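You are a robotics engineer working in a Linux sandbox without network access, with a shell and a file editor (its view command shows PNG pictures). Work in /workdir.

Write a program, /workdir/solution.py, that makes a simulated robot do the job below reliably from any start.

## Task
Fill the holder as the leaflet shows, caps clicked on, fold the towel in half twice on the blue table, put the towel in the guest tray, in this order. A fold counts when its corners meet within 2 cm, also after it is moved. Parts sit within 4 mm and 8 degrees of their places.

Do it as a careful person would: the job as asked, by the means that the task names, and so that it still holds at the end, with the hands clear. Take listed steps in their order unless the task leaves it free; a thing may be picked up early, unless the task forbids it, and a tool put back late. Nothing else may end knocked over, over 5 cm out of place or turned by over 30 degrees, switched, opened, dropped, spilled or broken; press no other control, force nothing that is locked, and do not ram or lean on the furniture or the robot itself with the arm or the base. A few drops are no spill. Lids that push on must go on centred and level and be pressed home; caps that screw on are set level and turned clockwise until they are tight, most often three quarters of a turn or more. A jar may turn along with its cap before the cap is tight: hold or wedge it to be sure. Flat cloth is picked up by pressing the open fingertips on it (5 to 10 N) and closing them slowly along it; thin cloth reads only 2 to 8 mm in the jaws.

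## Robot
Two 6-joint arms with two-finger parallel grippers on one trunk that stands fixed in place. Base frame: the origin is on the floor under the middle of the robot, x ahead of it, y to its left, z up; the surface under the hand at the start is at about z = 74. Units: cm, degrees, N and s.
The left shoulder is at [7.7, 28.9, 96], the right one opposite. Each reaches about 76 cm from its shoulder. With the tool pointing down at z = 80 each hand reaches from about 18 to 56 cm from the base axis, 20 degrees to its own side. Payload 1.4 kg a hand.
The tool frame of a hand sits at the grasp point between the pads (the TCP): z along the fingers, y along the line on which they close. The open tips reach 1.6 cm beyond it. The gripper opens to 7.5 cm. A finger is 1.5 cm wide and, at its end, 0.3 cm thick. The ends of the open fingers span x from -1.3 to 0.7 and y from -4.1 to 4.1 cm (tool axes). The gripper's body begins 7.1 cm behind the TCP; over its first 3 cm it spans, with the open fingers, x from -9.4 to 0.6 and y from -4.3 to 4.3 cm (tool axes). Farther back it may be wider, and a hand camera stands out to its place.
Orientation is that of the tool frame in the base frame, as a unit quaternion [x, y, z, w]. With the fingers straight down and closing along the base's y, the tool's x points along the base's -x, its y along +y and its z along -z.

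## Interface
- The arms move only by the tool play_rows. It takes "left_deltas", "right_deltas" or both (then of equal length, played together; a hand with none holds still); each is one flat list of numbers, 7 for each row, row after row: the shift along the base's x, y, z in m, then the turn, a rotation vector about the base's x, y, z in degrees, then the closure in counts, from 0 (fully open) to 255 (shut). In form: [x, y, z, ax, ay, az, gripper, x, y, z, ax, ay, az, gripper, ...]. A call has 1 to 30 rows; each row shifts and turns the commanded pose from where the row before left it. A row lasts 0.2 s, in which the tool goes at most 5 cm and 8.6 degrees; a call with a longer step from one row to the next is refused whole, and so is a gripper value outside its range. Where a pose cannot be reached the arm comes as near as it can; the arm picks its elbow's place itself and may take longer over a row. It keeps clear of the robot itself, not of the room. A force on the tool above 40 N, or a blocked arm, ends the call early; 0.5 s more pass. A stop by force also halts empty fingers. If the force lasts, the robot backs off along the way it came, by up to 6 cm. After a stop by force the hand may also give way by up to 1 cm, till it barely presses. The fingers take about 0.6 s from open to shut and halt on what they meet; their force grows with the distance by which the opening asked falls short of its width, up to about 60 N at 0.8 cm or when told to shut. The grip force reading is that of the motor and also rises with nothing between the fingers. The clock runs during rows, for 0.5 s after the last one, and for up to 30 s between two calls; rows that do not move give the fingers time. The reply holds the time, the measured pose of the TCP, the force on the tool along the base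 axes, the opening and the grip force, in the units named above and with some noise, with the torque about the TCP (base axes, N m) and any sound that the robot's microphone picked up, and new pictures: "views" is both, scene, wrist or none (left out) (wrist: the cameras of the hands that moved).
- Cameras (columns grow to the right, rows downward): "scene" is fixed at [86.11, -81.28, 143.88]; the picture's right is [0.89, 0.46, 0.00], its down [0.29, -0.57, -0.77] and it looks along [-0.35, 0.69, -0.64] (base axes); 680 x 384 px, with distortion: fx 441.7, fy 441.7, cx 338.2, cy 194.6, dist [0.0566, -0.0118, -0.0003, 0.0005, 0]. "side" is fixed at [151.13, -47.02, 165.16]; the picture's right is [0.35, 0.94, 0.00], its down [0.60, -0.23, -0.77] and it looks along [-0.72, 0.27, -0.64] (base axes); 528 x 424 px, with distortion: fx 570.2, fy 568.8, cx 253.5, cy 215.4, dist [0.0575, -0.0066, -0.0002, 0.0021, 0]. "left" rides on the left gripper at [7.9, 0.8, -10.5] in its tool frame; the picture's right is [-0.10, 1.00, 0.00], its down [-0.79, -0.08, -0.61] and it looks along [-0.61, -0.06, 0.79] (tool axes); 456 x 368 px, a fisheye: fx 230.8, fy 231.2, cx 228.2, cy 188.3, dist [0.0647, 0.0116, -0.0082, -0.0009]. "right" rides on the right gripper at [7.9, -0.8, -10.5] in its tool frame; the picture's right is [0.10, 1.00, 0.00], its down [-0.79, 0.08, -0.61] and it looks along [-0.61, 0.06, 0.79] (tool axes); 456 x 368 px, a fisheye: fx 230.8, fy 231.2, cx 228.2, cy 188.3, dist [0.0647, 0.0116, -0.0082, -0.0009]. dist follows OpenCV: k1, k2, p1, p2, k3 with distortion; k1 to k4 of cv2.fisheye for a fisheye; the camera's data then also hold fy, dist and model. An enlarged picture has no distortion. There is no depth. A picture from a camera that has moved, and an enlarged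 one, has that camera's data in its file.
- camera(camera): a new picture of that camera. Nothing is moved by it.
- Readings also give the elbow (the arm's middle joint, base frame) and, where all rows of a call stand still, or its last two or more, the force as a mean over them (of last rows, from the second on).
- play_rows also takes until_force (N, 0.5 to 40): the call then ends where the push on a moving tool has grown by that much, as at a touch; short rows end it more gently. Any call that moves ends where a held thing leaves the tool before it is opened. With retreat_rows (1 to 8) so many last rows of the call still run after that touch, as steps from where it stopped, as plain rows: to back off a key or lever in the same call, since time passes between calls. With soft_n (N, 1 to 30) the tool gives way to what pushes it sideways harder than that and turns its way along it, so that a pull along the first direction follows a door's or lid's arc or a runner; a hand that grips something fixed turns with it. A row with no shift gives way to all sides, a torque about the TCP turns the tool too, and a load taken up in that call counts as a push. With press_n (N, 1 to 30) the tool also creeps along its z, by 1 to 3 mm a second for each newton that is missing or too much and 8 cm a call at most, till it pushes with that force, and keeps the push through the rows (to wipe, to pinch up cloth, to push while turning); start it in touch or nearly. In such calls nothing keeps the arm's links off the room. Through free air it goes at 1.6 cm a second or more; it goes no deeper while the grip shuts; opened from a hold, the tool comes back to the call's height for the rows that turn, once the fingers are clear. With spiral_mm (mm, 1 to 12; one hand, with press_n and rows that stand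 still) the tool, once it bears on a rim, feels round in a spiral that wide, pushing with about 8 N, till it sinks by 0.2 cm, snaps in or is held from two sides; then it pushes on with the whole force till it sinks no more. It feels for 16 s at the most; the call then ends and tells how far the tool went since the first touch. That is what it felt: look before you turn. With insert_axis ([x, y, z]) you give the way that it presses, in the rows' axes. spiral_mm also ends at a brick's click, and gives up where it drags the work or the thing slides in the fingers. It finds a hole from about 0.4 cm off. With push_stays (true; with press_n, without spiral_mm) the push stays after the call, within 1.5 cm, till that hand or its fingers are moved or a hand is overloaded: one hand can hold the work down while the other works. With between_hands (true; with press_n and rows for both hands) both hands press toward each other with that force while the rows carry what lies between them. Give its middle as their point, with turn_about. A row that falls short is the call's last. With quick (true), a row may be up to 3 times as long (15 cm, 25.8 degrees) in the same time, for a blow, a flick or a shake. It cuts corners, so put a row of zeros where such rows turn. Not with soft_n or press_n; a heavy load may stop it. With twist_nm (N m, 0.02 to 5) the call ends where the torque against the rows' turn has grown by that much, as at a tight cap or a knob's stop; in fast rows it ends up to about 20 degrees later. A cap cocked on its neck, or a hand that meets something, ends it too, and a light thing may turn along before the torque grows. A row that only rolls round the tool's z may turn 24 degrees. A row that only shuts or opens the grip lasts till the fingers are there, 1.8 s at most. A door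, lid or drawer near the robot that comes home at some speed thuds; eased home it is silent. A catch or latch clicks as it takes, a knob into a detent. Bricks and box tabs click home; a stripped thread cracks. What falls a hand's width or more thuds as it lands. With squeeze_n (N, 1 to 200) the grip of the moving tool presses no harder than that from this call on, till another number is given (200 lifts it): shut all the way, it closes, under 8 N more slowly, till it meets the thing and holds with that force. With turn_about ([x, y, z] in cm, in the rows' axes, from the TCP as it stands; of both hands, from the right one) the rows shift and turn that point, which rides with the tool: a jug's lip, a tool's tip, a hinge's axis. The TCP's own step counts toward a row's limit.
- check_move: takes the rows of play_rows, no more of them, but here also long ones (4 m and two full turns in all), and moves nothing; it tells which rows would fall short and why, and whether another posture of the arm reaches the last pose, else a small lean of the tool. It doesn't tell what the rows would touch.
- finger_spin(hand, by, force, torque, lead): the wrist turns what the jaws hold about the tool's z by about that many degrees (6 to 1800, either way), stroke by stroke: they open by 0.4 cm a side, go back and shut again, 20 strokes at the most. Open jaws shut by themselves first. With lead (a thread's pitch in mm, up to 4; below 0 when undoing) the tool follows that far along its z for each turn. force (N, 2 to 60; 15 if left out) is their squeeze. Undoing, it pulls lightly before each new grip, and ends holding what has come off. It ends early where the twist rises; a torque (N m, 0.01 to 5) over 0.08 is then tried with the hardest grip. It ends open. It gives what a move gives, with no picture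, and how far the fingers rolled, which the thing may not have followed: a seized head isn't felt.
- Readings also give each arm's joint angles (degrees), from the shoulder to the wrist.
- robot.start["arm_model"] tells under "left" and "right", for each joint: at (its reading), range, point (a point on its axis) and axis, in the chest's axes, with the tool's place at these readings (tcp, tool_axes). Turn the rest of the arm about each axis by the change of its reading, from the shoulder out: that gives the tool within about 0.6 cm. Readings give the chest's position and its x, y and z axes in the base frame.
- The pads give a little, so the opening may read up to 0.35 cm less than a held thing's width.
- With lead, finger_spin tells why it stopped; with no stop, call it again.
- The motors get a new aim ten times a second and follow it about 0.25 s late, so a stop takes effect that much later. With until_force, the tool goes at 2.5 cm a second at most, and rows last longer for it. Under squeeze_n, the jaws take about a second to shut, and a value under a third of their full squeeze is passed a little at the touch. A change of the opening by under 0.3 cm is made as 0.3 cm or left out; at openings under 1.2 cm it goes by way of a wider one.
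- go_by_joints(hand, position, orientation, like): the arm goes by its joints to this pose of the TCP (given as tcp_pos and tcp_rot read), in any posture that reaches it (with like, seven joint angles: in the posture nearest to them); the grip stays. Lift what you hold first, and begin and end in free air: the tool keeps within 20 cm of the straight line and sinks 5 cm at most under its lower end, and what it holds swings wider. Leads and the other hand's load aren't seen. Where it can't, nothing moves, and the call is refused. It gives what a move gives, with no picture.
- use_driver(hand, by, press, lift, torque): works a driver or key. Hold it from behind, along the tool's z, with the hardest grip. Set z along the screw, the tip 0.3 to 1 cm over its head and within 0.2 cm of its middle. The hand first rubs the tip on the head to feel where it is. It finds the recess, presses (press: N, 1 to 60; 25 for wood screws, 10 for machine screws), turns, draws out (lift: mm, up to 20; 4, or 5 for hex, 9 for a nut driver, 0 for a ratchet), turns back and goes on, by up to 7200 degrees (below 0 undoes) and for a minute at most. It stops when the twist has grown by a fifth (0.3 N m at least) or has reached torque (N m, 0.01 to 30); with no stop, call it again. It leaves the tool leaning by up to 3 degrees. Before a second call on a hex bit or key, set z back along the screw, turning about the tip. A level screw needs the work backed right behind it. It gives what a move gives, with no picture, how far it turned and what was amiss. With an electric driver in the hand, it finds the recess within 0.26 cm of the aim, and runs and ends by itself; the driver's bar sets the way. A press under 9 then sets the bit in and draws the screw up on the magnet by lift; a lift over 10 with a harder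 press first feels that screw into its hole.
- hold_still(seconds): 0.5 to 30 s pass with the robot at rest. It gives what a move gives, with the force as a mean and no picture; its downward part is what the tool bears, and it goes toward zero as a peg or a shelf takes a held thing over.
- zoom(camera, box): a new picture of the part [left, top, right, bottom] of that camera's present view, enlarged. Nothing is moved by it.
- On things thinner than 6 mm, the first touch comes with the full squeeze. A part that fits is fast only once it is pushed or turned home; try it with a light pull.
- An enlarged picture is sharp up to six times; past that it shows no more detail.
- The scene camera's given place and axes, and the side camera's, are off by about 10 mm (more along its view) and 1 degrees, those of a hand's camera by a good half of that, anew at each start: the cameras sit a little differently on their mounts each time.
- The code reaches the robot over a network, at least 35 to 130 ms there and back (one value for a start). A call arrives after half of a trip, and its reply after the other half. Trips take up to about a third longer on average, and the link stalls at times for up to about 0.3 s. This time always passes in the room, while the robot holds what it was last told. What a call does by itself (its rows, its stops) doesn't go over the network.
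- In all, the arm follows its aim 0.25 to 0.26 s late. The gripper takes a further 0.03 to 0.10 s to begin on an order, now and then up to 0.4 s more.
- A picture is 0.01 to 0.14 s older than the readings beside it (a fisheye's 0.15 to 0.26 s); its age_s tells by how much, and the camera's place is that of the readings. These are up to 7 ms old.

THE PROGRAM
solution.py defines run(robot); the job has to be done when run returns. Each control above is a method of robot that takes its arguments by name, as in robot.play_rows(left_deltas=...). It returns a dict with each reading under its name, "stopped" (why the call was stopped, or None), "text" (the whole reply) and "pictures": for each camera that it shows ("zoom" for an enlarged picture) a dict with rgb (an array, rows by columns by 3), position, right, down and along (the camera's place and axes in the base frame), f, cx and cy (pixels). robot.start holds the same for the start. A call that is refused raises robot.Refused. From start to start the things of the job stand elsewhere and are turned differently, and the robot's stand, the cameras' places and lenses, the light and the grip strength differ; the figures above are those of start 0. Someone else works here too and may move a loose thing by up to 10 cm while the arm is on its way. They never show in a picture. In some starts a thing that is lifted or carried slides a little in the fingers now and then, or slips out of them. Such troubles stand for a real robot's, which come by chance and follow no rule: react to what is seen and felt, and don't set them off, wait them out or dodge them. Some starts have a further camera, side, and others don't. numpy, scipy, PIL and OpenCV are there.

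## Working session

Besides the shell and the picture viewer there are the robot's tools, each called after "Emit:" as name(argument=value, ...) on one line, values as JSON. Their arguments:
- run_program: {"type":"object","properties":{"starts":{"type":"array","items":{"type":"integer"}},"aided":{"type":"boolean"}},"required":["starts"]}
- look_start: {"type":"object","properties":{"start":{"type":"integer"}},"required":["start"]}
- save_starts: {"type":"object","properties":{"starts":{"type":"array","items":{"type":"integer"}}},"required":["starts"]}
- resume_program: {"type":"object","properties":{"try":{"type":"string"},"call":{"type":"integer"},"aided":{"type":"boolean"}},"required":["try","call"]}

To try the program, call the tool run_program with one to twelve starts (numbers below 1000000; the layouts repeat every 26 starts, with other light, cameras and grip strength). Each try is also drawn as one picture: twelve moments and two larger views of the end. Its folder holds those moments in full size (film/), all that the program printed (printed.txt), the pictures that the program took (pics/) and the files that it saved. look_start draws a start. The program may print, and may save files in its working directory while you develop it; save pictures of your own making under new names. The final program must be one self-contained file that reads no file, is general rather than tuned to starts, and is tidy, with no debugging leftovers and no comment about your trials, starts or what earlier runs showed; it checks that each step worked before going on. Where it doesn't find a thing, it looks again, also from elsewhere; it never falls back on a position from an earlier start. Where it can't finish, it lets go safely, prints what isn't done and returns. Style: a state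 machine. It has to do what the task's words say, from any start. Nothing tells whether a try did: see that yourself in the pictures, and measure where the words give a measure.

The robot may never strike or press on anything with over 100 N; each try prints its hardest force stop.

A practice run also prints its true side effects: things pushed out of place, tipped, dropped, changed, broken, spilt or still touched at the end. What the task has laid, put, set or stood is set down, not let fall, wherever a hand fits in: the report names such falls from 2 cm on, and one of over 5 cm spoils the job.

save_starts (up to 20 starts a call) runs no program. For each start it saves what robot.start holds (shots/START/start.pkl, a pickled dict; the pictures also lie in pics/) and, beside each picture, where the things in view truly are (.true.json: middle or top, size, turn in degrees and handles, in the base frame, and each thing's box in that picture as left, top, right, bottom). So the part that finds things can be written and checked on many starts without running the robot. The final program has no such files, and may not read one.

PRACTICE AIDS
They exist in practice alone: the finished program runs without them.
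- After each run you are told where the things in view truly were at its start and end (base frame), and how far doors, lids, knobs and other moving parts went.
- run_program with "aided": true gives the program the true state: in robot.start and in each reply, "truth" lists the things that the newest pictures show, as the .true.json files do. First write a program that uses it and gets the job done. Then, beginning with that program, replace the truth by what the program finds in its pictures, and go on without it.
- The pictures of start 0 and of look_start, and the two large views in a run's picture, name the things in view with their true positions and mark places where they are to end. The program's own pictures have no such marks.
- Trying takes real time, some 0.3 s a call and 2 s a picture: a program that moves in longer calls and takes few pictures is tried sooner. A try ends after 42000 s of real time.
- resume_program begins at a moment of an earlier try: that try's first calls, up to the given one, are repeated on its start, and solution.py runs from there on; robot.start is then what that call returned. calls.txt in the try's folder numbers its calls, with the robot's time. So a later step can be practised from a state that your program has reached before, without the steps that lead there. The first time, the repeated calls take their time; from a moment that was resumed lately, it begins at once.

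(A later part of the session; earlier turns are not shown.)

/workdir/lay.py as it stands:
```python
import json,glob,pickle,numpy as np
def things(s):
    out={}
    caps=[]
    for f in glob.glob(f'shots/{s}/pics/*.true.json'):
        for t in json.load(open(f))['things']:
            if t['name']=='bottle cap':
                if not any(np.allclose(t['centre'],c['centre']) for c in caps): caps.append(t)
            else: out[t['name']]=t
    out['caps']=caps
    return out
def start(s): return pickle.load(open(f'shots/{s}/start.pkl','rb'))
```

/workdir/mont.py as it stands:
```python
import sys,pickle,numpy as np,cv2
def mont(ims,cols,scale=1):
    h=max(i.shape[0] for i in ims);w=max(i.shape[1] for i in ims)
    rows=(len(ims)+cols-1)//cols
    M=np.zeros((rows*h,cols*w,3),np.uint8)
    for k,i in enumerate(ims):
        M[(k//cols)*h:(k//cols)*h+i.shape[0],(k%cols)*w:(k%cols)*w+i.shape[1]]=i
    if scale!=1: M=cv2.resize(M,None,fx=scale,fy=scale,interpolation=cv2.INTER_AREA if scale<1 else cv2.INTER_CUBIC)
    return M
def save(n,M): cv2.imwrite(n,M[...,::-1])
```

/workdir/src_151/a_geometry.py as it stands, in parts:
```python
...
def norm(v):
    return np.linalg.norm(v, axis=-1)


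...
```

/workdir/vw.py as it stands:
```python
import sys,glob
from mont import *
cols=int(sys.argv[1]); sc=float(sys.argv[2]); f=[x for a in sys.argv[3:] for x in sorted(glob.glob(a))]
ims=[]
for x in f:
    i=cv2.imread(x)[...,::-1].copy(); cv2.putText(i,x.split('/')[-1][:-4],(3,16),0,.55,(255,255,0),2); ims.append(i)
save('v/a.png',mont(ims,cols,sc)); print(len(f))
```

View /workdir/v/a.png

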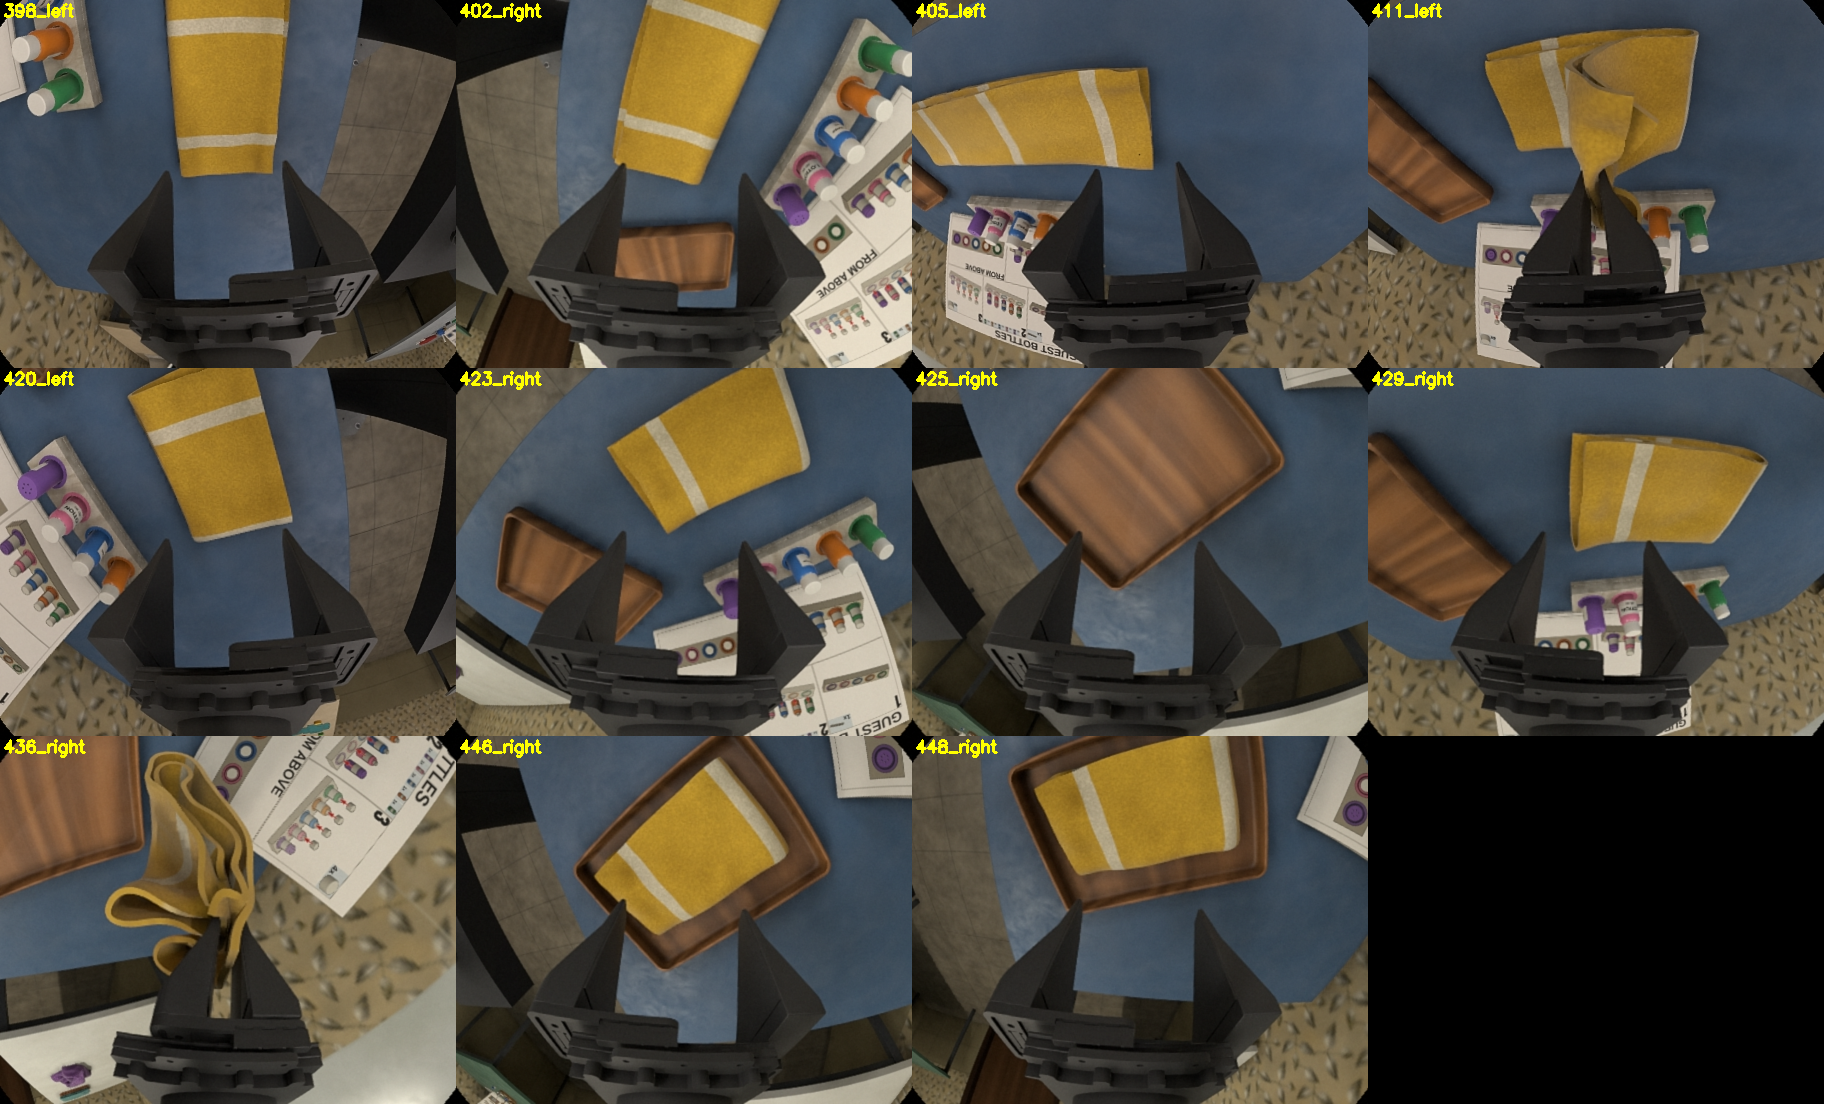

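```bash
cd /workdir && python vw.py 4 1 'runs/151_start453/pics/78[7-9]_*.png' 'runs/151_start453/pics/79[0-9]_*.png' 'runs/151_start453/pics/8[0-9][0-9]_[lr]*.png'
```

```text
11
```

View /workdir/v/a.png

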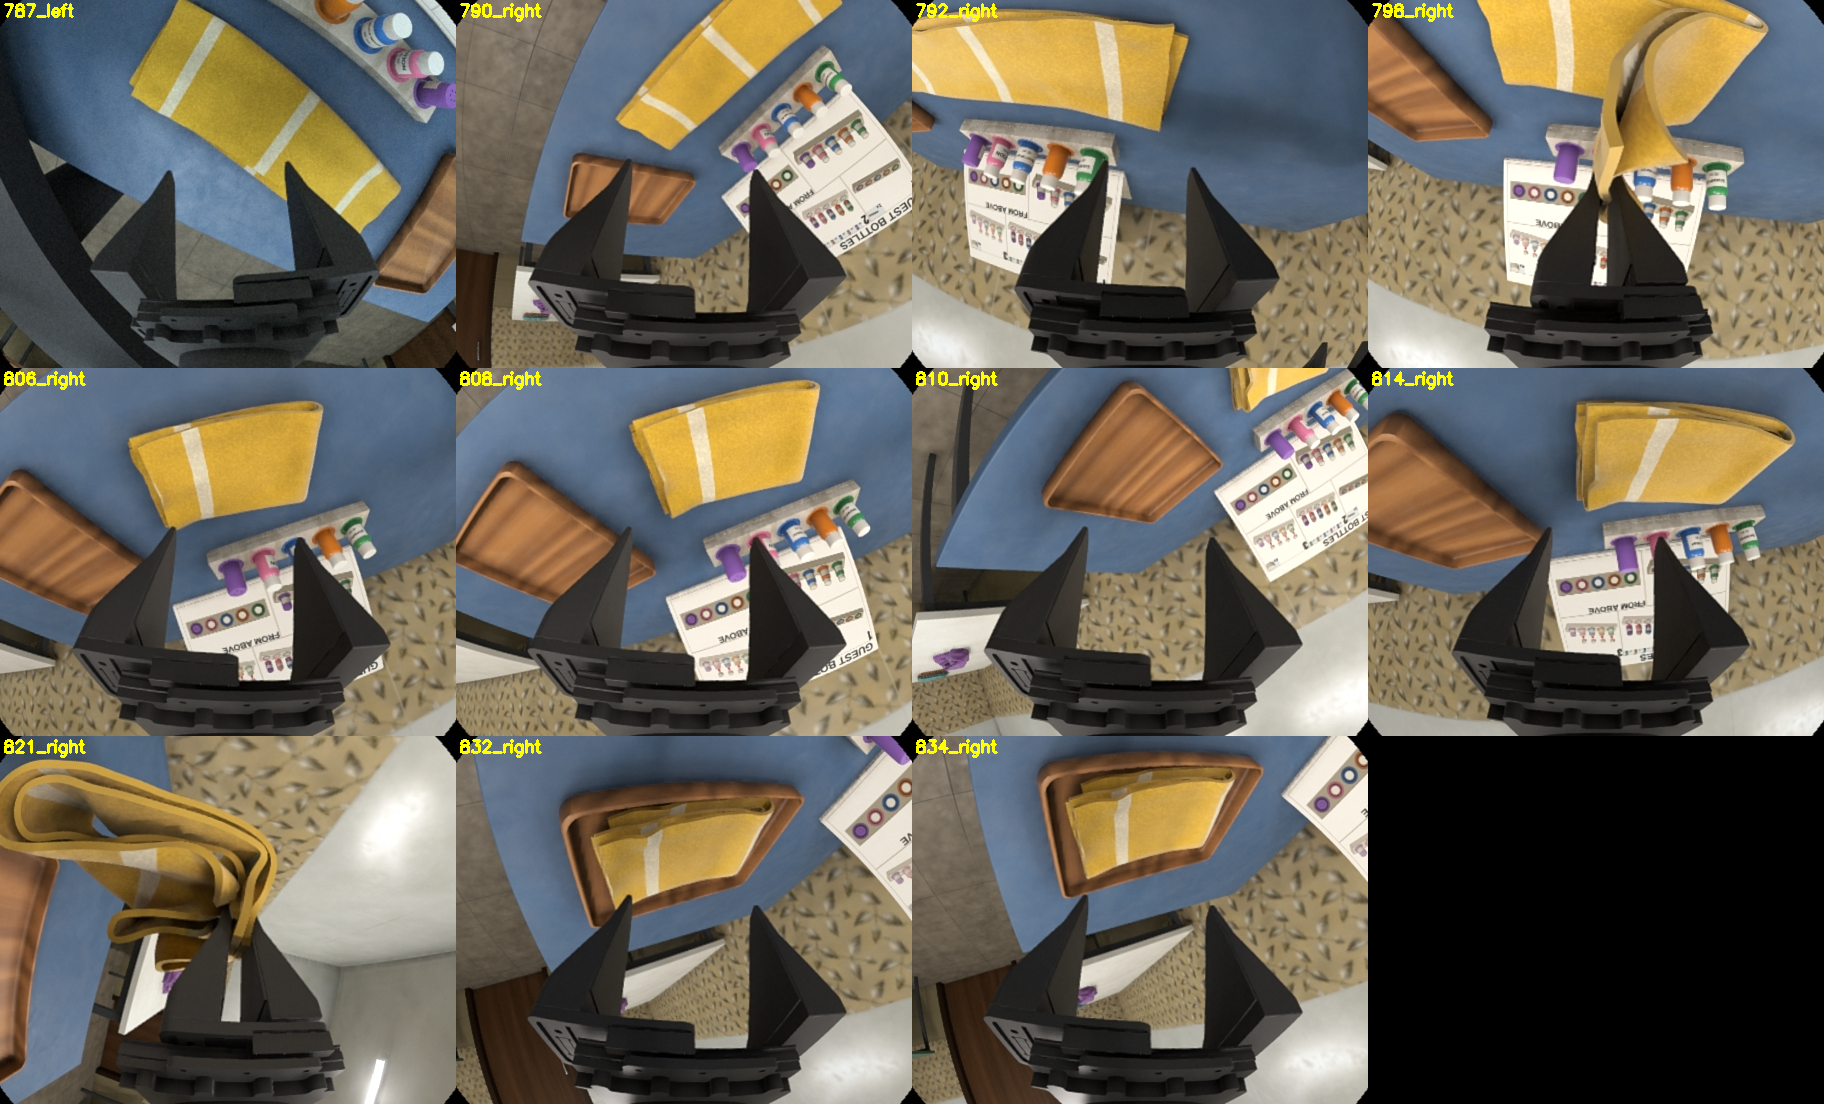

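```bash
cd /workdir && cat > q68.py <<'E'
import re,glob,sys,numpy as np
np.set_printoptions(precision=1,suppress=True,legacy='1.25',linewidth=200,sign=' ',floatmode='fixed')
R=[]
for f in sorted(glob.glob('runs/1[0-9][0-9]_*/log.txt')):
    if int(f[5:8])<int(sys.argv[1]): continue
    V=[(m[1],np.array(eval(m[2]))) for m in re.finditer(r'## view area \S+ views \S+ -> (\w+) (\[\[.*?\]\])',open(f).read())]
    for i in range(len(V)-2):
        if [v[0] for v in V[i:i+2]]==['fold_across','stow'] and V[i][1].any():
            c1,c2,c3=(v[1] for v in V[i:i+3])
            mv=np.linalg.norm(c2-c1,axis=1); flap=np.argsort(mv)[2:]; stay=np.argsort(mv)[:2]
            d=flap[c2[flap,2].argmax()]; o=[d^1,3-(d^1),3-d,d]
            y=(c1[stay].mean(0)-c1[flap].mean(0))[:2]; L=np.linalg.norm(y); y/=L; x=np.array([y[1],-y[0]]); x*=np.sign(x@c1.mean(0)[:2])
            A=np.c_[x,y]; q1=c1[o,:2]@A; q2=c2[o,:2]@A
            D=lambda c:np.array([np.linalg.norm((c[o[i]]-c[o[j]])[:2]) for i,j in((0,1),(2,3),(0,3),(1,2))])
            r=np.r_[q1[1]-q1[0],(q1[2]-q1[3])*(1,-1),q2[1]-q2[0],q2[2]-q2[3],q2[3]-q2[0],D(c2),D(c3)]
            s=f.split('/')[1]; print(s.replace('start',''),'L%2d'%(int(s.split('start')[1])%26),'f1 b-a',r[:2],'c-d',r[2:4],'f2 b-a',r[4:6],'c-d',r[6:8],'d-a',r[8:10],r[10:14],'->',r[14:],V[i+2][0][:3])
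            if V[i+2][0]=='finish': R.append(r)
np.set_printoptions(precision=2)
print(len(R)); print(np.mean(R,0)); print(np.std(R,0))
E
python q68.py 113
```

```text
114_271 L11 f1 b-a [ 0.8  0.2] c-d [-0.5 -0.8] f2 b-a [ 0.8  0.2] c-d [-0.3  1.3] d-a [ 1.2 -1.0] [ 0.9  1.3  1.6  0.1] -> [ 0.5  1.0  0.6  0.5] fin
114_271 L11 f1 b-a [ 0.2 -0.3] c-d [-0.2 -1.0] f2 b-a [ 0.2 -0.3] c-d [ 0.1  1.0] d-a [ 0.1 -1.2] [ 0.4  1.0  1.2  0.1] -> [ 0.8  0.7  0.4  0.1] fin
114_272 L12 f1 b-a [-0.2  0.0] c-d [-0.0 -0.5] f2 b-a [-0.2  0.0] c-d [ 0.2  1.4] d-a [-0.6 -1.3] [ 0.2  1.4  1.5  0.2] -> [ 1.1  1.4  0.6  0.2] fin
114_272 L12 f1 b-a [ 0.3 -0.0] c-d [-0.3 -0.9] f2 b-a [ 0.3  0.1] c-d [-0.0  1.2] d-a [ 0.1 -1.0] [ 0.3  1.2  1.0  0.3] -> [ 1.3  1.0  0.3  0.4] fin
114_272 L12 f1 b-a [ 0.7  0.8] c-d [-1.5 -1.3] f2 b-a [ 0.7  0.8] c-d [-1.1  1.0] d-a [ 1.9  0.1] [ 1.1  1.4  1.9  0.3] -> [ 1.6  1.0  2.2  0.3] fin
114_272 L12 f1 b-a [ 0.6  0.3] c-d [-0.5 -0.6] f2 b-a [ 0.5  0.1] c-d [-0.2  1.5] d-a [ 0.0 -0.9] [ 0.5  1.5  0.9  0.9] -> [ 1.2  1.5  0.9  0.9] fin
114_274 L14 f1 b-a [ 0.4 -0.0] c-d [-0.3 -0.8] f2 b-a [ 0.4  0.3] c-d [ 0.2  1.1] d-a [ 0.3 -0.8] [ 0.5  1.1  0.8  0.1] -> [ 1.0  1.0  0.4  0.4] fin
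114_274 L14 f1 b-a [ 0.5 -0.4] c-d [-0.0 -0.4] f2 b-a [ 0.4 -0.5] c-d [ 0.6  1.7] d-a [-0.0 -1.6] [ 0.6  1.8  1.6  0.6] -> [ 0.6  1.7  0.4  0.9] fin
114_276 L16 f1 b-a [ 0.3 -0.0] c-d [ 0.3 -0.7] f2 b-a [ 0.2 -0.1] c-d [ 0.7  1.6] d-a [ 0.1 -1.5] [ 0.2  1.8  1.5  0.6] -> [ 0.8  1.7  0.2  0.7] fin
114_276 L16 f1 b-a [-0.3  0.1] c-d [-0.4 -0.6] f2 b-a [-0.3  0.1] c-d [ 0.4  1.3] d-a [-0.1 -1.3] [ 0.4  1.4  1.3  0.7] -> [ 2.4  1.2  1.6  0.7] fin
114_276 L16 f1 b-a [ 0.3 -0.5] c-d [-0.5 -0.8] f2 b-a [ 0.1 -0.2] c-d [-0.4  1.4] d-a [ 0.0 -1.3] [ 0.2  1.4  1.3  0.5] -> [ 1.5  1.3  1.3  0.8] fin
114_278 L18 f1 b-a [ 0.3  0.5] c-d [-1.2 -1.6] f2 b-a [ 0.3  0.5] c-d [-0.6  0.8] d-a [ 0.5 -0.7] [ 0.6  1.0  0.9  0.6] -> [ 1.3  0.5  1.1  0.5] fin
114_279 L19 f1 b-a [ 0.5 -0.0] c-d [-1.1 -0.7] f2 b-a [ 0.4 -0.0] c-d [-0.9  0.9] d-a [ 1.1 -1.2] [ 0.4  1.3  1.6  0.2] -> [ 1.1  1.0  1.0  0.5] fin
114_279 L19 f1 b-a [ 0.6 -0.0] c-d [-0.4 -0.8] f2 b-a [ 0.6 -0.0] c-d [ 0.2  1.3] d-a [-0.4 -1.5] [ 0.6  1.3  1.5  0.8] -> [ 0.6  1.5  1.2  1.1] fin
114_282 L22 f1 b-a [ 0.4  0.2] c-d [ 0.1 -0.7] f2 b-a [ 0.4  0.1] c-d [ 0.7  1.3] d-a [ 0.4 -0.9] [ 0.4  1.5  1.0  0.8] -> [ 0.7  1.4  0.8  0.7] fin
114_282 L22 f1 b-a [ 0.0 -0.5] c-d [-0.3 -0.7] f2 b-a [ 0.1 -0.2] c-d [ 0.1  1.2] d-a [ 0.1 -1.0] [ 0.2  1.2  1.0  0.4] -> [ 0.9  1.3  0.2  0.5] fin
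114_282 L22 f1 b-a [ 0.3  0.6] c-d [-0.6 -1.4] f2 b-a [ 0.3  0.6] c-d [-0.1  0.8] d-a [ 0.1 -0.3] [ 0.7  0.8  0.3  0.3] -> [ 1.0  0.5  0.6  0.3] fin
114_282 L22 f1 b-a [ 0.4  0.3] c-d [-1.0 -1.2] f2 b-a [ 0.4  0.3] c-d [-0.4  1.1] d-a [ 0.4 -1.1] [ 0.5  1.2  1.2  0.5] -> [ 1.3  0.8  0.8  0.4] fin
114_284 L24 f1 b-a [ 0.1  0.3] c-d [-0.1 -0.7] f2 b-a [ 0.0  0.3] c-d [ 0.3  1.2] d-a [ 0.6 -0.6] [ 0.3  1.2  0.8  0.9] -> [ 0.6  1.4  0.8  1.4] fin
114_284 L24 f1 b-a [ 0.2 -0.0] c-d [-0.3 -1.0] f2 b-a [ 0.1  0.1] c-d [ 0.3  1.4] d-a [ 0.5 -1.1] [ 0.1  1.4  1.2  0.7] -> [ 1.1  0.8  1.0  0.3] fin
114_284 L24 f1 b-a [ 0.9  1.1] c-d [-1.4 -1.8] f2 b-a [ 0.9  1.0] c-d [-0.9  0.4] d-a [ 1.0  0.3] [ 1.3  1.0  1.0  0.9] -> [ 1.6  0.8  1.4  0.7] fin
114_284 L24 f1 b-a [ 0.7  0.5] c-d [ 0.2 -0.9] f2 b-a [ 0.6  0.6] c-d [ 0.6  1.2] d-a [-0.1 -0.3] [ 0.8  1.3  0.3  0.3] -> [ 1.1  0.7  0.2  0.4] fin
114_286 L 0 f1 b-a [ 0.0 -0.2] c-d [-0.5 -0.6] f2 b-a [-0.0 -0.1] c-d [-0.1  1.5] d-a [ 0.1 -1.4] [ 0.1  1.5  1.4  0.2] -> [ 0.4  1.4  1.0  0.2] fin
114_286 L 0 f1 b-a [ 0.3  0.4] c-d [-0.3 -1.2] f2 b-a [ 0.2  0.3] c-d [ 0.3  1.0] d-a [ 0.4 -0.6] [ 0.4  1.1  0.7  0.4] -> [ 1.8  0.7  1.5  0.3] fin
114_286 L 0 f1 b-a [ 0.1 -0.0] c-d [-0.1 -0.5] f2 b-a [ 0.1 -0.1] c-d [ 0.0  1.3] d-a [-0.7 -1.7] [ 0.1  1.3  1.8  0.8] -> [ 1.1  0.9  1.2  0.9] fin
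114_290 L 4 f1 b-a [ 0.2  0.6] c-d [-0.8 -0.7] f2 b-a [ 0.2  0.5] c-d [-0.4  1.4] d-a [ 0.3 -0.7] [ 0.5  1.4  0.8  0.4] -> [ 0.9  1.4  0.4  0.1] fin
114_290 L 4 f1 b-a [ 0.4 -0.5] c-d [-0.8 -0.4] f2 b-a [ 0.4 -0.3] c-d [-0.3  1.6] d-a [ 0.4 -1.3] [ 0.4  1.6  1.4  0.6] -> [ 0.6  1.4  1.0  0.9] fin
114_293 L 7 f1 b-a [ 0.9  0.5] c-d [-0.7 -1.2] f2 b-a [ 0.9  0.5] c-d [ 0.1  0.9] d-a [-0.3 -0.9] [ 1.0  0.9  0.9  1.2] -> [ 1.5  0.3  1.2  0.8] fin
114_293 L 7 f1 b-a [ 0.7  0.1] c-d [-1.2 -1.5] f2 b-a [ 0.8  0.4] c-d [-0.7  0.2] d-a [-0.1 -0.6] [ 0.9  0.7  0.6  1.8] -> [ 1.2  0.2  0.8  1.1] fin
114_293 L 7 f1 b-a [ 0.3 -0.1] c-d [-0.8 -0.8] f2 b-a [ 0.3 -0.1] c-d [ 0.2  1.3] d-a [-0.3 -1.6] [ 0.3  1.3  1.6  0.4] -> [ 1.6  0.5  1.7  0.6] fin
114_293 L 7 f1 b-a [-0.1 -0.3] c-d [-1.0 -1.0] f2 b-a [-0.3  0.1] c-d [-0.4  1.1] d-a [ 0.8 -0.6] [ 0.3  1.2  1.0  0.8] -> [ 0.6  0.9  0.4  0.9] fin
114_294 L 8 f1 b-a [ 0.1  0.5] c-d [-0.6 -0.9] f2 b-a [ 0.2  0.5] c-d [-0.3  1.1] d-a [ 0.4 -0.4] [ 0.5  1.1  0.5  0.3] -> [ 1.0  0.7  0.8  0.6] fin
114_294 L 8 f1 b-a [ 0.6  0.3] c-d [-0.9 -1.6] f2 b-a [ 0.7  0.4] c-d [-0.6  0.7] d-a [ 0.6 -0.5] [ 0.8  0.9  0.8  0.6] -> [ 1.5  0.4  1.1  0.8] fin
114_294 L 8 f1 b-a [ 0.1 -0.1] c-d [-0.7 -0.9] f2 b-a [-0.1  0.1] c-d [-0.6  1.3] d-a [-0.0 -1.6] [ 0.1  1.4  1.6  0.6] -> [ 0.9  1.1  0.2  0.7] fin
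114_294 L 8 f1 b-a [ 0.4 -0.1] c-d [-0.3 -1.2] f2 b-a [ 0.4 -0.0] c-d [ 0.2  1.0] d-a [ 0.9 -1.0] [ 0.4  1.1  1.3  0.8] -> [  1.5   1.5  11.2  11.3] sha
34
[ 0.34  0.12 -0.54 -0.92  0.31  0.17 -0.10  1.16  0.26 -0.94  0.49  1.27  1.14  0.56  1.10  1.01  0.87  0.61]
[ 0.29  0.38  0.45  0.35  0.31  0.33  0.46  0.32  0.52  0.49  0.30  0.25  0.41  0.34  0.42  0.39  0.47  0.30]
```

```bash
cd /workdir && cat > q69.py <<'E'
import re,glob,sys,numpy as np
np.set_printoptions(precision=1,suppress=True,legacy='1.25',linewidth=220,sign=' ',floatmode='fixed')
V=lambda s:np.array(s.split(),float)
R=[]
for f in sorted(glob.glob('runs/114_*/log.txt')):
    for blk in re.split(r'\n== ',open(f).read()):
        if not blk.startswith('fold_lengthwise') or 'laid ##' not in blk: continue
        nip={m[1]:(V(m[2]),V(m[3]),int(m[4]),eval(m[5])) for m in re.finditer(r'nip_hem ## op \S+ (\w+) .*?stray \[(.*?)\] nip \[(.*?)\].*?side (\S+) (\{.*\})',blk)}
        laid=[(m[1],V(m[2]),eval(m[3])) for m in re.finditer(r'laid ## (\w+) nip \[(.*?)\] lean \S+ (\{.*\})',blk)]
        aft=[eval(m[1]) for m in re.finditer(r'after ## (\{.*\})',blk)]
        out=f[14:17]
        for (h,n,c0),c1 in zip(laid,aft):
            st,nn,side,cc=nip[h]; 
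            if len(c1)<2 or not cc: continue
            k=min(cc,key=lambda k:np.hypot(*cc[k][:2])); lo=np.array(c1[3-k][:2]); up=np.array(c1[k][:2]); p=np.array(cc[k][:2])
            ins=abs(p[0]-nn[0]); hem=p[1]-nn[1]
            out+=' | %s%+d ins %.1f hem %.1f nip %s lo %s up %s'%(h[0],side,ins,hem,n[:2],lo,up); R.append(np.r_[ins,hem,n[:2],lo,up,up-n[:2]-(-hem,ins)])
        print(out)
np.set_printoptions(precision=2); print(np.mean(R,0)); print(np.std(R,0))
E
python q69.py; diff <(grep -n "SETBACKS =" src_114/i_folding.py) <(grep -n "SETBACKS =" src/i_folding.py); diff src_114/h_strokes.py src/h_strokes.py | head -40
```

```text
271 | l-1 ins 1.0 hem 0.1 nip [ 2.9 -3.5] lo [ 0.9 -0.6] up [ 1.1 -1.7] | r-1 ins 1.9 hem -0.1 nip [ 2.6 -1.4] lo [ 0.5  0.1] up [ 1.0  0.5]
271 | l-1 ins 0.3 hem 0.0 nip [ 3.2 -3.3] lo [ 0.6 -0.7] up [ 0.1 -1.4] | r-1 ins 2.0 hem -0.4 nip [ 2.5 -1.6] lo [ 0.4 -0.0] up [ 1.3  0.2]
271 | l-1 ins 0.4 hem -0.2 nip [ 3.0 -3.2] lo [ 0.6 -0.6] up [ 0.4 -1.5] | r-1 ins 1.6 hem -0.5 nip [ 2.7 -1.6] lo [ 0.5  0.2] up [ 0.8 -0.1]
271 | l-1 ins 0.9 hem -0.1 nip [ 3.0 -3.1] lo [ 0.5 -0.8] up [ 0.6 -1.4] | r-1 ins 1.8 hem -0.2 nip [ 2.8 -2.1] lo [ 0.7  0.3] up [ 0.5  0.1]
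271 | l-1 ins 0.9 hem 0.2 nip [ 2.9 -3.1] lo [ 0.6 -0.6] up [ 0.7 -0.7] | r-1 ins 1.3 hem -0.2 nip [ 2.4 -2.2] lo [ 0.6  0.2] up [ 0.3 -0.4]
272 | l+1 ins 0.7 hem 1.1 nip [ 3.2 -2.8] lo [-0.3 -0.5] up [-0.3 -1.0] | r+1 ins 0.8 hem 0.6 nip [ 2.2 -2.4] lo [-0.0 -0.1] up [-0.2 -0.1]
272 | l+1 ins 0.9 hem 0.9 nip [ 3.1 -3.0] lo [-0.3 -0.7] up [-0.5 -1.6] | r+1 ins 0.8 hem 0.5 nip [ 2.3 -1.9] lo [ 0.1 -0.1] up [ 0.4 -0.2]
272 | l+1 ins 1.1 hem 1.1 nip [ 3.1 -3.3] lo [-0.2 -0.7] up [-1.7 -2.0] | r+1 ins 1.5 hem 0.6 nip [ 2.1 -1.3] lo [ 0.1  0.0] up [ 0.9  0.8]
272 | l+1 ins 1.1 hem 0.8 nip [ 3.1 -3.3] lo [-0.3 -0.9] up [-0.8 -1.5] | r+1 ins 1.1 hem 0.6 nip [ 2.5 -1.6] lo [-0.1  0.1] up [ 0.5  0.4]
274 | l-1 ins 1.3 hem 0.1 nip [ 3.1 -3.6] lo [ 0.6  0.2] up [ 0.9 -0.6] | r-1 ins 0.1 hem -0.3 nip [ 2.6 -1.7] lo [ 0.5 -0.6] up [ 1.1 -1.3]
274 | l-1 ins 1.6 hem 0.3 nip [ 3.3 -3.1] lo [ 0.7  0.2] up [ 0.4 -0.6] | r-1 ins 1.6 hem -0.3 nip [ 2.8 -2.3] lo [ 0.4 -0.4] up [ 0.8 -0.5]
274 | l-1 ins 1.5 hem 0.2 nip [ 3.0 -3.1] lo [ 0.7  0.2] up [ 0.7 -0.2] | r-1 ins 0.3 hem -0.3 nip [ 2.6 -2.2] lo [ 0.5 -0.9] up [ 0.9 -1.3]
276 | l-1 ins 1.0 hem 0.7 nip [ 3.0 -3.2] lo [-0.3 -0.4] up [ 0.1 -1.1] | r-1 ins 1.1 hem 0.5 nip [ 2.6 -1.8] lo [-0.2 -0.2] up [ 0.1 -0.3]
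276 | l-1 ins 1.4 hem 0.7 nip [ 3.1 -3.0] lo [ 0.3 -0.1] up [-0.1 -0.7] | r-1 ins 1.4 hem 0.5 nip [ 2.4 -1.7] lo [-0.1 -0.1] up [-0.4 -0.0]
276 | l-1 ins 0.9 hem 0.4 nip [ 3.3 -3.0] lo [-0.1 -0.2] up [-0.6 -0.9] | r-1 ins 1.4 hem 0.5 nip [ 2.4 -2.3] lo [-0.2 -0.1] up [ 0.1 -0.6]
278 | l+1 ins 2.3 hem 0.7 nip [ 3.4 -3.5] lo [-0.1  0.6] up [-1.2 -1.1] | r+1 ins 0.2 hem 0.6 nip [ 2.4 -1.5] lo [ 0.3 -1.2] up [ 0.6 -0.7]
279 | l-1 ins 0.8 hem 0.6 nip [ 3.1 -2.7] lo [-0.2 -0.6] up [-1.3 -1.4] | r+1 ins 1.1 hem 0.8 nip [ 2.3 -2.0] lo [-0.1  0.1] up [ 0.4  0.1]
279 | l-1 ins 1.1 hem 0.9 nip [ 3.0 -3.4] lo [ 0.1 -0.2] up [-0.3 -1.0] | r+1 ins 1.4 hem 0.3 nip [ 2.3 -1.5] lo [-0.0  0.3] up [ 0.6  0.3]
282 | l-1 ins 0.8 hem -0.2 nip [ 3.1 -3.3] lo [ 0.8 -0.4] up [ 0.9 -1.1] | r+1 ins 1.6 hem 0.0 nip [ 2.1 -1.5] lo [ 0.4  0.1] up [ 0.8  0.2]
282 | l+1 ins 0.8 hem -0.2 nip [ 3.0 -2.9] lo [ 0.7 -0.5] up [ 0.4 -1.2] | r+1 ins 0.8 hem 0.0 nip [ 2.3 -2.1] lo [ 0.1  0.1] up [ 0.1 -0.4]
282 | l+1 ins 0.5 hem -0.1 nip [ 3.3 -3.4] lo [ 0.6 -0.5] up [-0.0 -1.9] | r+1 ins 1.7 hem 0.4 nip [ 2.4 -1.6] lo [ 0.3 -0.1] up [ 0.6  0.5]
282 | l+1 ins 1.1 hem -0.4 nip [ 3.2 -2.9] lo [ 0.7 -0.5] up [-0.3 -1.7] | r+1 ins 1.1 hem 0.1 nip [ 2.3 -2.1] lo [ 0.1 -0.3] up [ 0.5 -0.0]
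284 | l+1 ins 1.8 hem 0.3 nip [ 3.1 -3.4] lo [ 0.5 -0.2] up [ 0.4 -0.9] | r+1 ins 1.1 hem -0.2 nip [ 2.2 -1.6] lo [ 0.9 -0.6] up [ 1.0 -0.3]
284 | l+1 ins 1.4 hem 0.3 nip [ 2.9 -2.9] lo [ 0.6  0.3] up [ 0.4 -0.7] | r+1 ins 0.5 hem -0.2 nip [ 2.3 -2.1] lo [ 0.8 -0.9] up [ 1.0 -0.9]
284 | l+1 ins 2.1 hem -0.1 nip [ 2.8 -3.4] lo [ 0.4  0.3] up [-0.9 -1.6] | r+1 ins 0.8 hem -0.4 nip [ 2.4 -1.6] lo [ 0.8 -1.1] up [ 1.7  0.0]
284 | l+1 ins 2.4 hem 0.3 nip [ 3.4 -3.4] lo [ 0.4  0.1] up [ 0.6 -0.8] | r+1 ins 0.5 hem -0.3 nip [ 2.3 -1.6] lo [ 0.8 -0.8] up [ 1.5 -0.3]
286 | l-1 ins 0.9 hem -0.7 nip [ 3.1 -3.3] lo [ 1.2 -0.7] up [ 0.7 -1.3] | r-1 ins 1.9 hem -0.8 nip [ 2.6 -2.1] lo [ 0.9  0.1] up [ 0.9 -0.1]
286 | l-1 ins 1.0 hem -0.6 nip [ 3.1 -3.6] lo [ 1.1 -0.7] up [ 0.8 -1.9] | r-1 ins 2.4 hem -0.6 nip [ 2.4 -1.5] lo [ 0.9  0.5] up [ 1.3  0.9]
286 | l-1 ins 0.8 hem -0.3 nip [ 3.1 -3.0] lo [ 1.4 -0.6] up [ 1.2 -1.1] | r-1 ins 2.5 hem -0.4 nip [ 2.6 -2.2] lo [ 1.0  0.1] up [ 1.2  0.0]
290 | l+1 ins 1.3 hem 0.9 nip [ 3.4 -2.8] lo [-0.6 -0.7] up [-1.3 -1.4] | r+1 ins 2.0 hem 0.7 nip [ 2.8 -1.9] lo [-0.4 -0.4] up [-0.1  0.2]
290 | l+1 ins 1.3 hem 1.0 nip [ 3.3 -3.1] lo [-0.4 -0.4] up [-1.2 -0.8] | r+1 ins 2.3 hem 0.8 nip [ 2.9 -2.5] lo [-0.5  0.2] up [-0.2 -0.3]
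293 | l-1 ins 2.0 hem 0.3 nip [ 3.0 -3.6] lo [ 0.4  0.7] up [-0.3 -0.5] | r+1 ins 0.2 hem 0.3 nip [ 2.8 -1.4] lo [ 0.3 -1.4] up [ 1.2 -0.8]
293 | l-1 ins 2.3 hem 0.2 nip [ 3.3 -3.5] lo [ 0.2  0.7] up [-1.0 -0.8] | r-1 ins 0.0 hem -0.4 nip [ 3.0 -1.5] lo [ 0.1 -1.7] up [ 0.8 -1.6]
293 | l-1 ins 2.7 hem 0.1 nip [ 3.1 -3.0] lo [ 0.2  0.7] up [-0.6 -0.1] | r+1 ins 0.3 hem 0.1 nip [ 2.7 -2.0] lo [ 0.1 -1.0] up [ 0.4 -1.2]
293 | l-1 ins 2.3 hem 0.3 nip [ 3.0 -3.0] lo [ 0.3  1.1] up [-0.8  0.1] | r+1 ins 0.6 hem 0.1 nip [ 2.4 -2.3] lo [ 0.4 -0.8] up [ 0.3 -1.1]
294 | l+1 ins 1.5 hem 0.6 nip [ 3.4 -3.3] lo [-0.0 -0.5] up [-0.6 -1.4] | r+1 ins 0.9 hem 0.6 nip [ 2.5 -1.3] lo [ 0.2 -0.5] up [ 0.3 -0.0]
294 | l+1 ins 1.3 hem 0.6 nip [ 3.5 -3.3] lo [-0.1 -0.4] up [-1.0 -2.0] | r+1 ins 1.1 hem 0.7 nip [ 2.1 -1.8] lo [ 0.3 -0.2] up [ 0.9  0.1]
294 | l+1 ins 1.5 hem 0.3 nip [ 3.3 -3.3] lo [-0.1 -0.2] up [-0.8 -1.2] | r+1 ins 0.8 hem 0.4 nip [ 2.3 -1.4] lo [ 0.3 -0.2] up [ 0.3 -0.3]
294 | l+1 ins 1.3 hem 0.4 nip [ 3.3 -2.8] lo [ 0.4 -0.5] up [ 0.1 -1.7] | r+1 ins 0.7 hem 0.4 nip [ 2.5 -2.1] lo [ 0.2 -0.7] up [ 0.6 -0.8]
[ 1.22  0.21  2.81 -2.51  0.31 -0.27  0.25 -0.69 -2.35  0.60]
[ 0.62  0.46  0.39  0.74  0.42  0.51  0.74  0.70  0.86  0.48]
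20c20
<     and more as it closes: by the degrees given at least, and further where the arm can.
---
>     and more as it closes: by the degrees given at least, and further where the arm can. A good catch reads more than its bulk.
23c23
<     def __init__(self, layers, along, opening, lean, rest, press=5.0, drag=0.0, clear=1.0, floor=-0.3, rows=8):
---
>     def __init__(self, layers, along, opening, lean, rest, press=5.0, drag=0.0, clear=1.0, floor=-0.3, rows=8, bulk=0.0):
25c25
<         self.hem, self.gaps = opening - clear, np.linspace(opening, min(1 + 0.3 * layers, 1.6), rows)
---
>         self.bulk, self.hem, self.gaps = bulk, opening - clear, np.linspace(opening, min(1 + 0.3 * layers, 1.6), rows)
28c28,29
<         self.start = np.array([[min(3.5, along + 2), -1, 10, leans[0], EASY], [along, -self.hem, 0, self.lean, FIRM]])
---
>         shut_at = drag * (opening - self.gaps[-1]) - self.hem
>         self.start = np.array([[min(3.5, along + 2), -1, 10, leans[0], EASY], [along, shut_at, 0, self.lean, FIRM]])
50c51
<     angles, radius = np.radians(np.arange(18, 181, 18)), LONG / 2 - grip.hem - 0.8
---
>     angles, radius = np.radians(np.arange(18, 181, 18)), LONG / 2 - grip.hem - 1.0
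64c65
<     """Laying the stack down with the crease first. With a run-up shorter than itself it lies less smoothly."""
---
>     """Laying the stack down with the crease first, and the way out. With a run-up shorter than itself it lies less smoothly."""
66,67c67,69
<     return stroke(STACK_GRIP.along + np.minimum(6.4 * rest, 5.6), -2 - run_up * rest, [25.5, 21.5, 19.5, 17, 14, 9.5, 5.2, 1.3],
<                   np.linspace(35, 40, 8), [EASY] + [8] * 6 + [FIRM])
---
>     lay = stroke(STACK_GRIP.along + np.minimum(6.4 * rest, 5.6), -3.2 - run_up * rest, [25.5, 21.5, 19.5, 17, 14, 9.5, 5.2, 2],
>                  [35, 37, 39, 41, 43, 43, 35, 22], [EASY] + [8] * 6 + [FIRM])
>     return np.r_[lay, lay[-1:] + (0, 2, 2.5, 10, 3)]
73c75
< STACK_GRIP = EdgeGrip(layers=4, along=3.2, opening=6.5, lean=26, rest=1.2, press=12.0, drag=0.6, rows=15)
---
> STACK_GRIP = EdgeGrip(layers=4, along=2.7, opening=6.5, lean=26, rest=1.2, press=12.0, drag=0.25, rows=15, bulk=0.6)
89c91
<     room = (np.minimum(arm.scene.gap(centres, hollow=True), over_table) - radii) * np.where(radii < 0.7, 2.5, 1)
---
>     room = (np.minimum(arm.scene.gap(centres, hollow=True, margin=0.7), over_table) - radii) * np.where(radii < 0.7, 2.5, 1)
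```

```bash
cd /workdir && tail -30 runs/114_start272/solution.py; grep -n "nip_hem ## op 3.5\|laid ##" runs/114_start272/log.txt | cut -c1-200 | head -30; ls -d runs/1[1-5][0-9]_* | cut -c6-8 | uniq -c | tr '\n' ' '; grep -l "laid ##" runs/1[0-9][0-9]_*/log.txt | cut -c6-8 | uniq -c
```

```text
def _slim(v): return {k:(x.astype(np.uint8) if k=='image' else x) for k,x in vars(v).items()}
View.__getstate__=_slim
# fold diagnostics
_release=release
def release(arms,opening=3.0,ways_out=None):
    fr=_sys._getframe(1); name,V=fr.f_code.co_name,fr.f_locals
    refs={'fold_lengthwise':lambda:V['seen'],'fold_across':lambda:[V['end']]}.get(name,lambda:[])()
    for arm,c in zip(arms,refs): L('      laid ##',arm.hand,'nip',(carry(inverse(c.pose),nip_of(arm))*(1,c.side,1)).round(1),'lean',round(np.degrees(np.arcsin(-c.side*arm.pose[:3,2]@c.pose[:3,1]))),local(c))
    _release(arms,opening,ways_out)
    for arm,c in zip(arms,refs):
        v=arm.look(); L('      after ##',local(c)); keep(name,c,v)
_START=int(_os.getcwd().split('start')[-1]) if 'start' in _os.getcwd() else 0
_CAP=2700

_finish=Job.finish
def _fin(self):
    tell('FINISH real %.0f refolds %d unfoldings %d'%(_tm.time()-_T0,self.refolds,len(self.unfoldings)))
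    if _tm.time()-_T0>_CAP-700: return _finish(self)
    self.tries=4; self.refolds=-1; self.unfoldings=[]; self.troubles=0; self.laid_at=place(self.scene.tray)+0.8*UP
    return 'view_towel'
Job.finish=_fin
_CAP=5400
_rng=np.random.default_rng(_START); _SF=SECOND_FOLD.copy(); _fl=fold_lengthwise
def fold_lengthwise(*a):
    global STACK_GRIP,LIFT_STACK
    op,sh=[6.5,6.5,7.4,5.8][_rng.integers(4)],[0,.5][_rng.integers(2)]
    STACK_GRIP=EdgeGrip(layers=4, along=3.2, opening=op, lean=26, rest=1.2, press=12.0, drag=0.6, rows=15); LIFT_STACK=stack_lifting_stroke(STACK_GRIP)
    SETBACKS[:,1]=-.35+sh,-1.1-sh
    SECOND_FOLD[:]=_SF; SECOND_FOLD[2:,1]+=((.6 if op>7 else 0)-sh)*np.linspace(0,1.1,len(_SF)-2).clip(0,1)
    L('  ## VARIANT',op,sh); return _fl(*a)
478:      nip_hem ## op 3.5 right calls 11 gap 0.66 19.1 stray [-0. -0.] nip [-0.1 -0.9 -0. ] tilt 27 side 1 {3: [0.6, -0.7, 0.2]}
524:      nip_hem ## op 3.5 left calls 10 gap 0.26 50.1 stray [ 0.1 -0.2] nip [-0.3 -2.   0.2] tilt 12 side 1 {1: [0.4, -0.9, 1.8]}
525:      nip_hem ## op 3.5 right calls 10 gap 0.48 13.2 stray [0.2 0.1] nip [-0.  -1.2 -0.1] tilt 12 side 1 {0: [-0.8, -0.6, 0.4]}
539:      laid ## left nip [ 3.2 -2.8  1.7] lean -13 {1: [2.2, -2.1, 3.3], 2: [-0.3, -0.5, 0.3]}
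540:      laid ## right nip [ 2.2 -2.4  1.7] lean 13 {0: [1.7, -1.1, 2.5], 3: [-0.0, -0.1, 0.4]}
577:      laid ## left nip [ 6.2 -5.2  2.7] lean -7 {0: [0.0, -0.1, 0.9], 3: [0.3, -0.1, 0.3]}
702:      nip_hem ## op 3.5 left calls 10 gap 0.42 49.8 stray [-0.1 -0. ] nip [-0.1 -2.3  0.3] tilt 12 side -1 {}
749:      nip_hem ## op 3.5 left calls 12 gap 0.33 14.1 stray [-0.1  0. ] nip [-0.1 -0.2  0.4] tilt 12 side -1 {1: [-1.1, 0.7, 0.2], 2: [-3.5, -3.6, 0.3]}
859:      nip_hem ## op 3.5 left calls 10 gap 0.44 50.7 stray [0.1 0.1] nip [-0.  -1.5  0.3] tilt 5 side 1 {}
910:      nip_hem ## op 3.5 left calls 12 gap 0.4 6.1 stray [-0.1 -0. ] nip [-0.1 -1.4  0.2] tilt 12 side 1 {0: [0.8, -0.5, 1.0], 3: [-1.6, -4.5, 1.1]}
911:      nip_hem ## op 3.5 right calls 12 gap 0.55 9.7 stray [-0.1  0.2] nip [-0.1 -0.7 -0. ] tilt 27 side 1 {1: [-0.9, -0.2, 1.2], 2: [-2.9, -4.8, 0.8]}
925:      laid ## left nip [ 3.1 -3.   1.6] lean -13 {0: [2.3, -2.2, 2.5], 3: [-0.4, -0.8, 0.5]}
926:      laid ## right nip [ 2.3 -1.9  1.8] lean 19 {1: [1.7, -0.7, 2.8], 2: [0.1, -0.1, 0.3]}
963:      laid ## left nip [ 6.2 -5.8  2.5] lean -6 {1: [0.6, -0.1, 1.4], 2: [0.2, -0.1, 0.3]}
1064:      nip_hem ## op 3.5 left calls 11 gap 0.79 22.8 stray [ 0.1 -0.1] nip [ 0.3 -2.1  0.3] tilt 12 side -1 {0: [-1.7, -1.2, 1.6], 3: [-1.5, -0.8, 0.2]}
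1115:      nip_hem ## op 3.5 left calls 10 gap 0.4 8.0 stray [ 0.1 -0. ] nip [ 0.2 -1.2  0.1] tilt 13 side -1 {3: [-0.8, -0.4, 0.1]}
1116:      nip_hem ## op 3.5 right calls 10 gap 0.46 10.7 stray [ 0.  -0.1] nip [ 0.1 -0.7 -0.1] tilt 5 side 1 {1: [4.5, -5.1, 1.2], 2: [-0.7, 0.0, 1.5]}
1163:      nip_hem ## op 3.5 left calls 11 gap 0.33 49.6 stray [ 0.  -0.1] nip [-0.2 -1.3  0.1] tilt 12 side 1 {0: [0.9, -0.2, 1.2]}
1164:      nip_hem ## op 3.5 right calls 11 gap 0.22 49.6 stray [0.1 0. ] nip [ 0.2 -1.  -0. ] tilt 13 side 1 {1: [-1.3, -0.4, 1.2]}
1178:      laid ## left nip [ 3.1 -3.3  1.8] lean -13 {0: [2.3, -2.4, 3.0], 3: [-0.2, -0.7, 0.3]}
1179:      laid ## right nip [ 2.1 -1.3  1.6] lean 12 {1: [1.6, 0.5, 2.7], 2: [0.1, 0.1, 0.3]}
1215:      laid ## left nip [ 6.3 -5.2  2.9] lean -6 {0: [0.2, -2.7, 5.0], 1: [0.0, -0.4, 1.2], 2: [-0.8, -1.2, 0.3]}
1368:      nip_hem ## op 3.5 left calls 11 gap 0.22 49.8 stray [-0.1  0.1] nip [ 0.6 -1.5  0.2] tilt 13 side -1 {0: [-0.8, -0.9, 0.3]}
1420:      nip_hem ## op 3.5 left calls 12 gap 0.44 13.6 stray [0.1 0.1] nip [-0.2 -0.6  0.3] tilt 12 side 1 {3: [0.9, 0.2, 0.6]}
1421:      nip_hem ## op 3.5 right calls 12 gap 0.33 7.1 stray [ 0. -0.] nip [-0.1 -1.   0.2] tilt 12 side 1 {2: [-1.2, -0.4, 1.4]}
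1435:      laid ## left nip [ 3.1 -3.3  1.9] lean -13 {0: [-0.3, -0.8, 0.5], 3: [2.3, -2.5, 2.3]}
1436:      laid ## right nip [ 2.5 -1.6  1.7] lean 13 {1: [-0.1, 0.1, 0.5], 2: [1.9, -0.2, 3.0]}
1475:      laid ## left nip [ 6.1 -4.7  2.8] lean 4 {1: [0.0, -0.0, 0.6], 2: [0.7, 0.0, 1.2]}
      1 110       1 111       1 112       1 113      12 114      12 115       1 116       1 117       1 118       1 119       1 120       1 121       1 122       1 123       1 124       1 125       1 126       1 127       1 128       1 129       1 130       1 131       1 132       1 133       1 134       1 135       1 136       1 137      12 138       1 139       8 141       8 142       1 143       1 144       1 145      12 146       2 147      12 148       2 149       1 150      12 151      12 114
      1 147
```

```bash
cd /workdir && cat rp.py | head -40; for r in 114_start271 114_start276 120_* 130_* 135_* 137_* 147_*; do for d in runs/$r; do echo $d $(ls $d/snap 2>/dev/null | wc -l) $(ls $d/my 2>/dev/null| wc -l) $(grep -c "view area" $d/log.txt); done; done; ls -t q*.py | head -20; cat ends115.txt | wc -l; nproc
```

```text
"""offline replay helpers"""
import pickle,glob,os,sys
import core
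from core import *
import lay
np.set_printoptions(precision=2,suppress=True,linewidth=200,legacy='1.25')
class Un(pickle.Unpickler):
    def find_class(self,m,n): return getattr(core,n) if hasattr(core,n) and 'numpy' not in m and m!='builtins' else super().find_class(m,n)
def snap(run,n): return Un(open(f'runs/{run}/snap/{n:03d}.pkl','rb')).load()[0]
def calls(run):
    C=pickle.load(open(f'runs/{run}/calls.pkl','rb'))
    n0=int(open(f'runs/{run}/log.txt').read().split('call ')[1].split()[0])
    return {n0+i+1:c for i,c in enumerate(C)}
def picture(run,C,n):
    (cam,p),=C[n][2]['pictures'].items(); p=dict(p); p['rgb']=cv2.imread(f'runs/{run}/my/{n:03d}_{cam}.png')[...,::-1].copy(); return cam,p
def start(run):
    f=f'runs/{run}/start.pkl'
    return pickle.load(open(f,'rb')) if os.path.exists(f) else lay.start(int(run.split('start')[1]))
class Fake:
    class Refused(Exception): pass
    def __init__(s,run): s.start=start(run)
def draw(view,pts,col=(255,0,0),img=None,z=2):
    if img is None: img=cv2.resize(np.clip(view.image,0,255).astype(np.uint8),None,fx=z,fy=z,interpolation=cv2.INTER_CUBIC)
    for p in view.project(np.reshape(pts,(-1,3))):
        if np.isfinite(p).all() and abs(p).max()<5000: cv2.circle(img,tuple(np.round((p+.5)*z-.5).astype(int).tolist()),1,col,-1)
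    return img
def show(imgs,cols=3,f='v/a.png'):
    h=max(i.shape[0] for i in imgs); w=max(i.shape[1] for i in imgs); rows=-(-len(imgs)//cols)
    M=np.zeros((rows*h,min(cols,len(imgs))*w,3),np.uint8)
    for k,i in enumerate(imgs): M[k//cols*h:k//cols*h+i.shape[0],k%cols*w:k%cols*w+i.shape[1]]=i
    cv2.imwrite(f,M[...,::-1])
COL=np.array([(0,200,0),(255,128,0),(0,0,255),(255,100,170),(150,60,220),(255,255,255),(70,100,140),(230,200,30),(120,70,30),(150,150,150),(0,0,0),(60,0,0)],np.uint8)
def survey_views(run,job,last=30):
    S=start(run); C=calls(run); cal=job.scene.calibration; cnt={}; out=[]
    for cam,p in list(S['pictures'].items())+[picture(run,C,n) for n in C if n<=last and C[n][0]=='camera']:
        v=View(p,job.scene.blues.get(cam)); v.camera=cam; v.shot=cnt[cam]=cnt.get(cam,-1)+1; cal.aim(v); out.append(v)
    return out
def top(v,c,z,r=24,cell=.2):
    ax=np.arange(-r,r,cell); P=grid(ax+c[0],ax+c[1],[z]).reshape(len(ax),len(ax),3)[::-1,::-1]
    return v.sample(v.image,v.project(P)).astype(np.uint8).copy(),COL[v.label_at(P)]
runs/114_start271 87 282 34
runs/114_start276 74 276 32
runs/120_start276 0 13 0
runs/130_start276 0 13 0
runs/135_start276 0 12 0
runs/137_start258 0 12 0
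runs/147_start427 38 128 6
runs/147_start431 46 126 9
q69.py
q68.py
q67.py
q65.py
q66.py
q64.py
q63.py
q62.py
q61.py
q60.py
q58.py
q57.py
q56.py
q55.py
q54.py
q53.py
q52.py
q51.py
q50.py
q48.py
12
2
```

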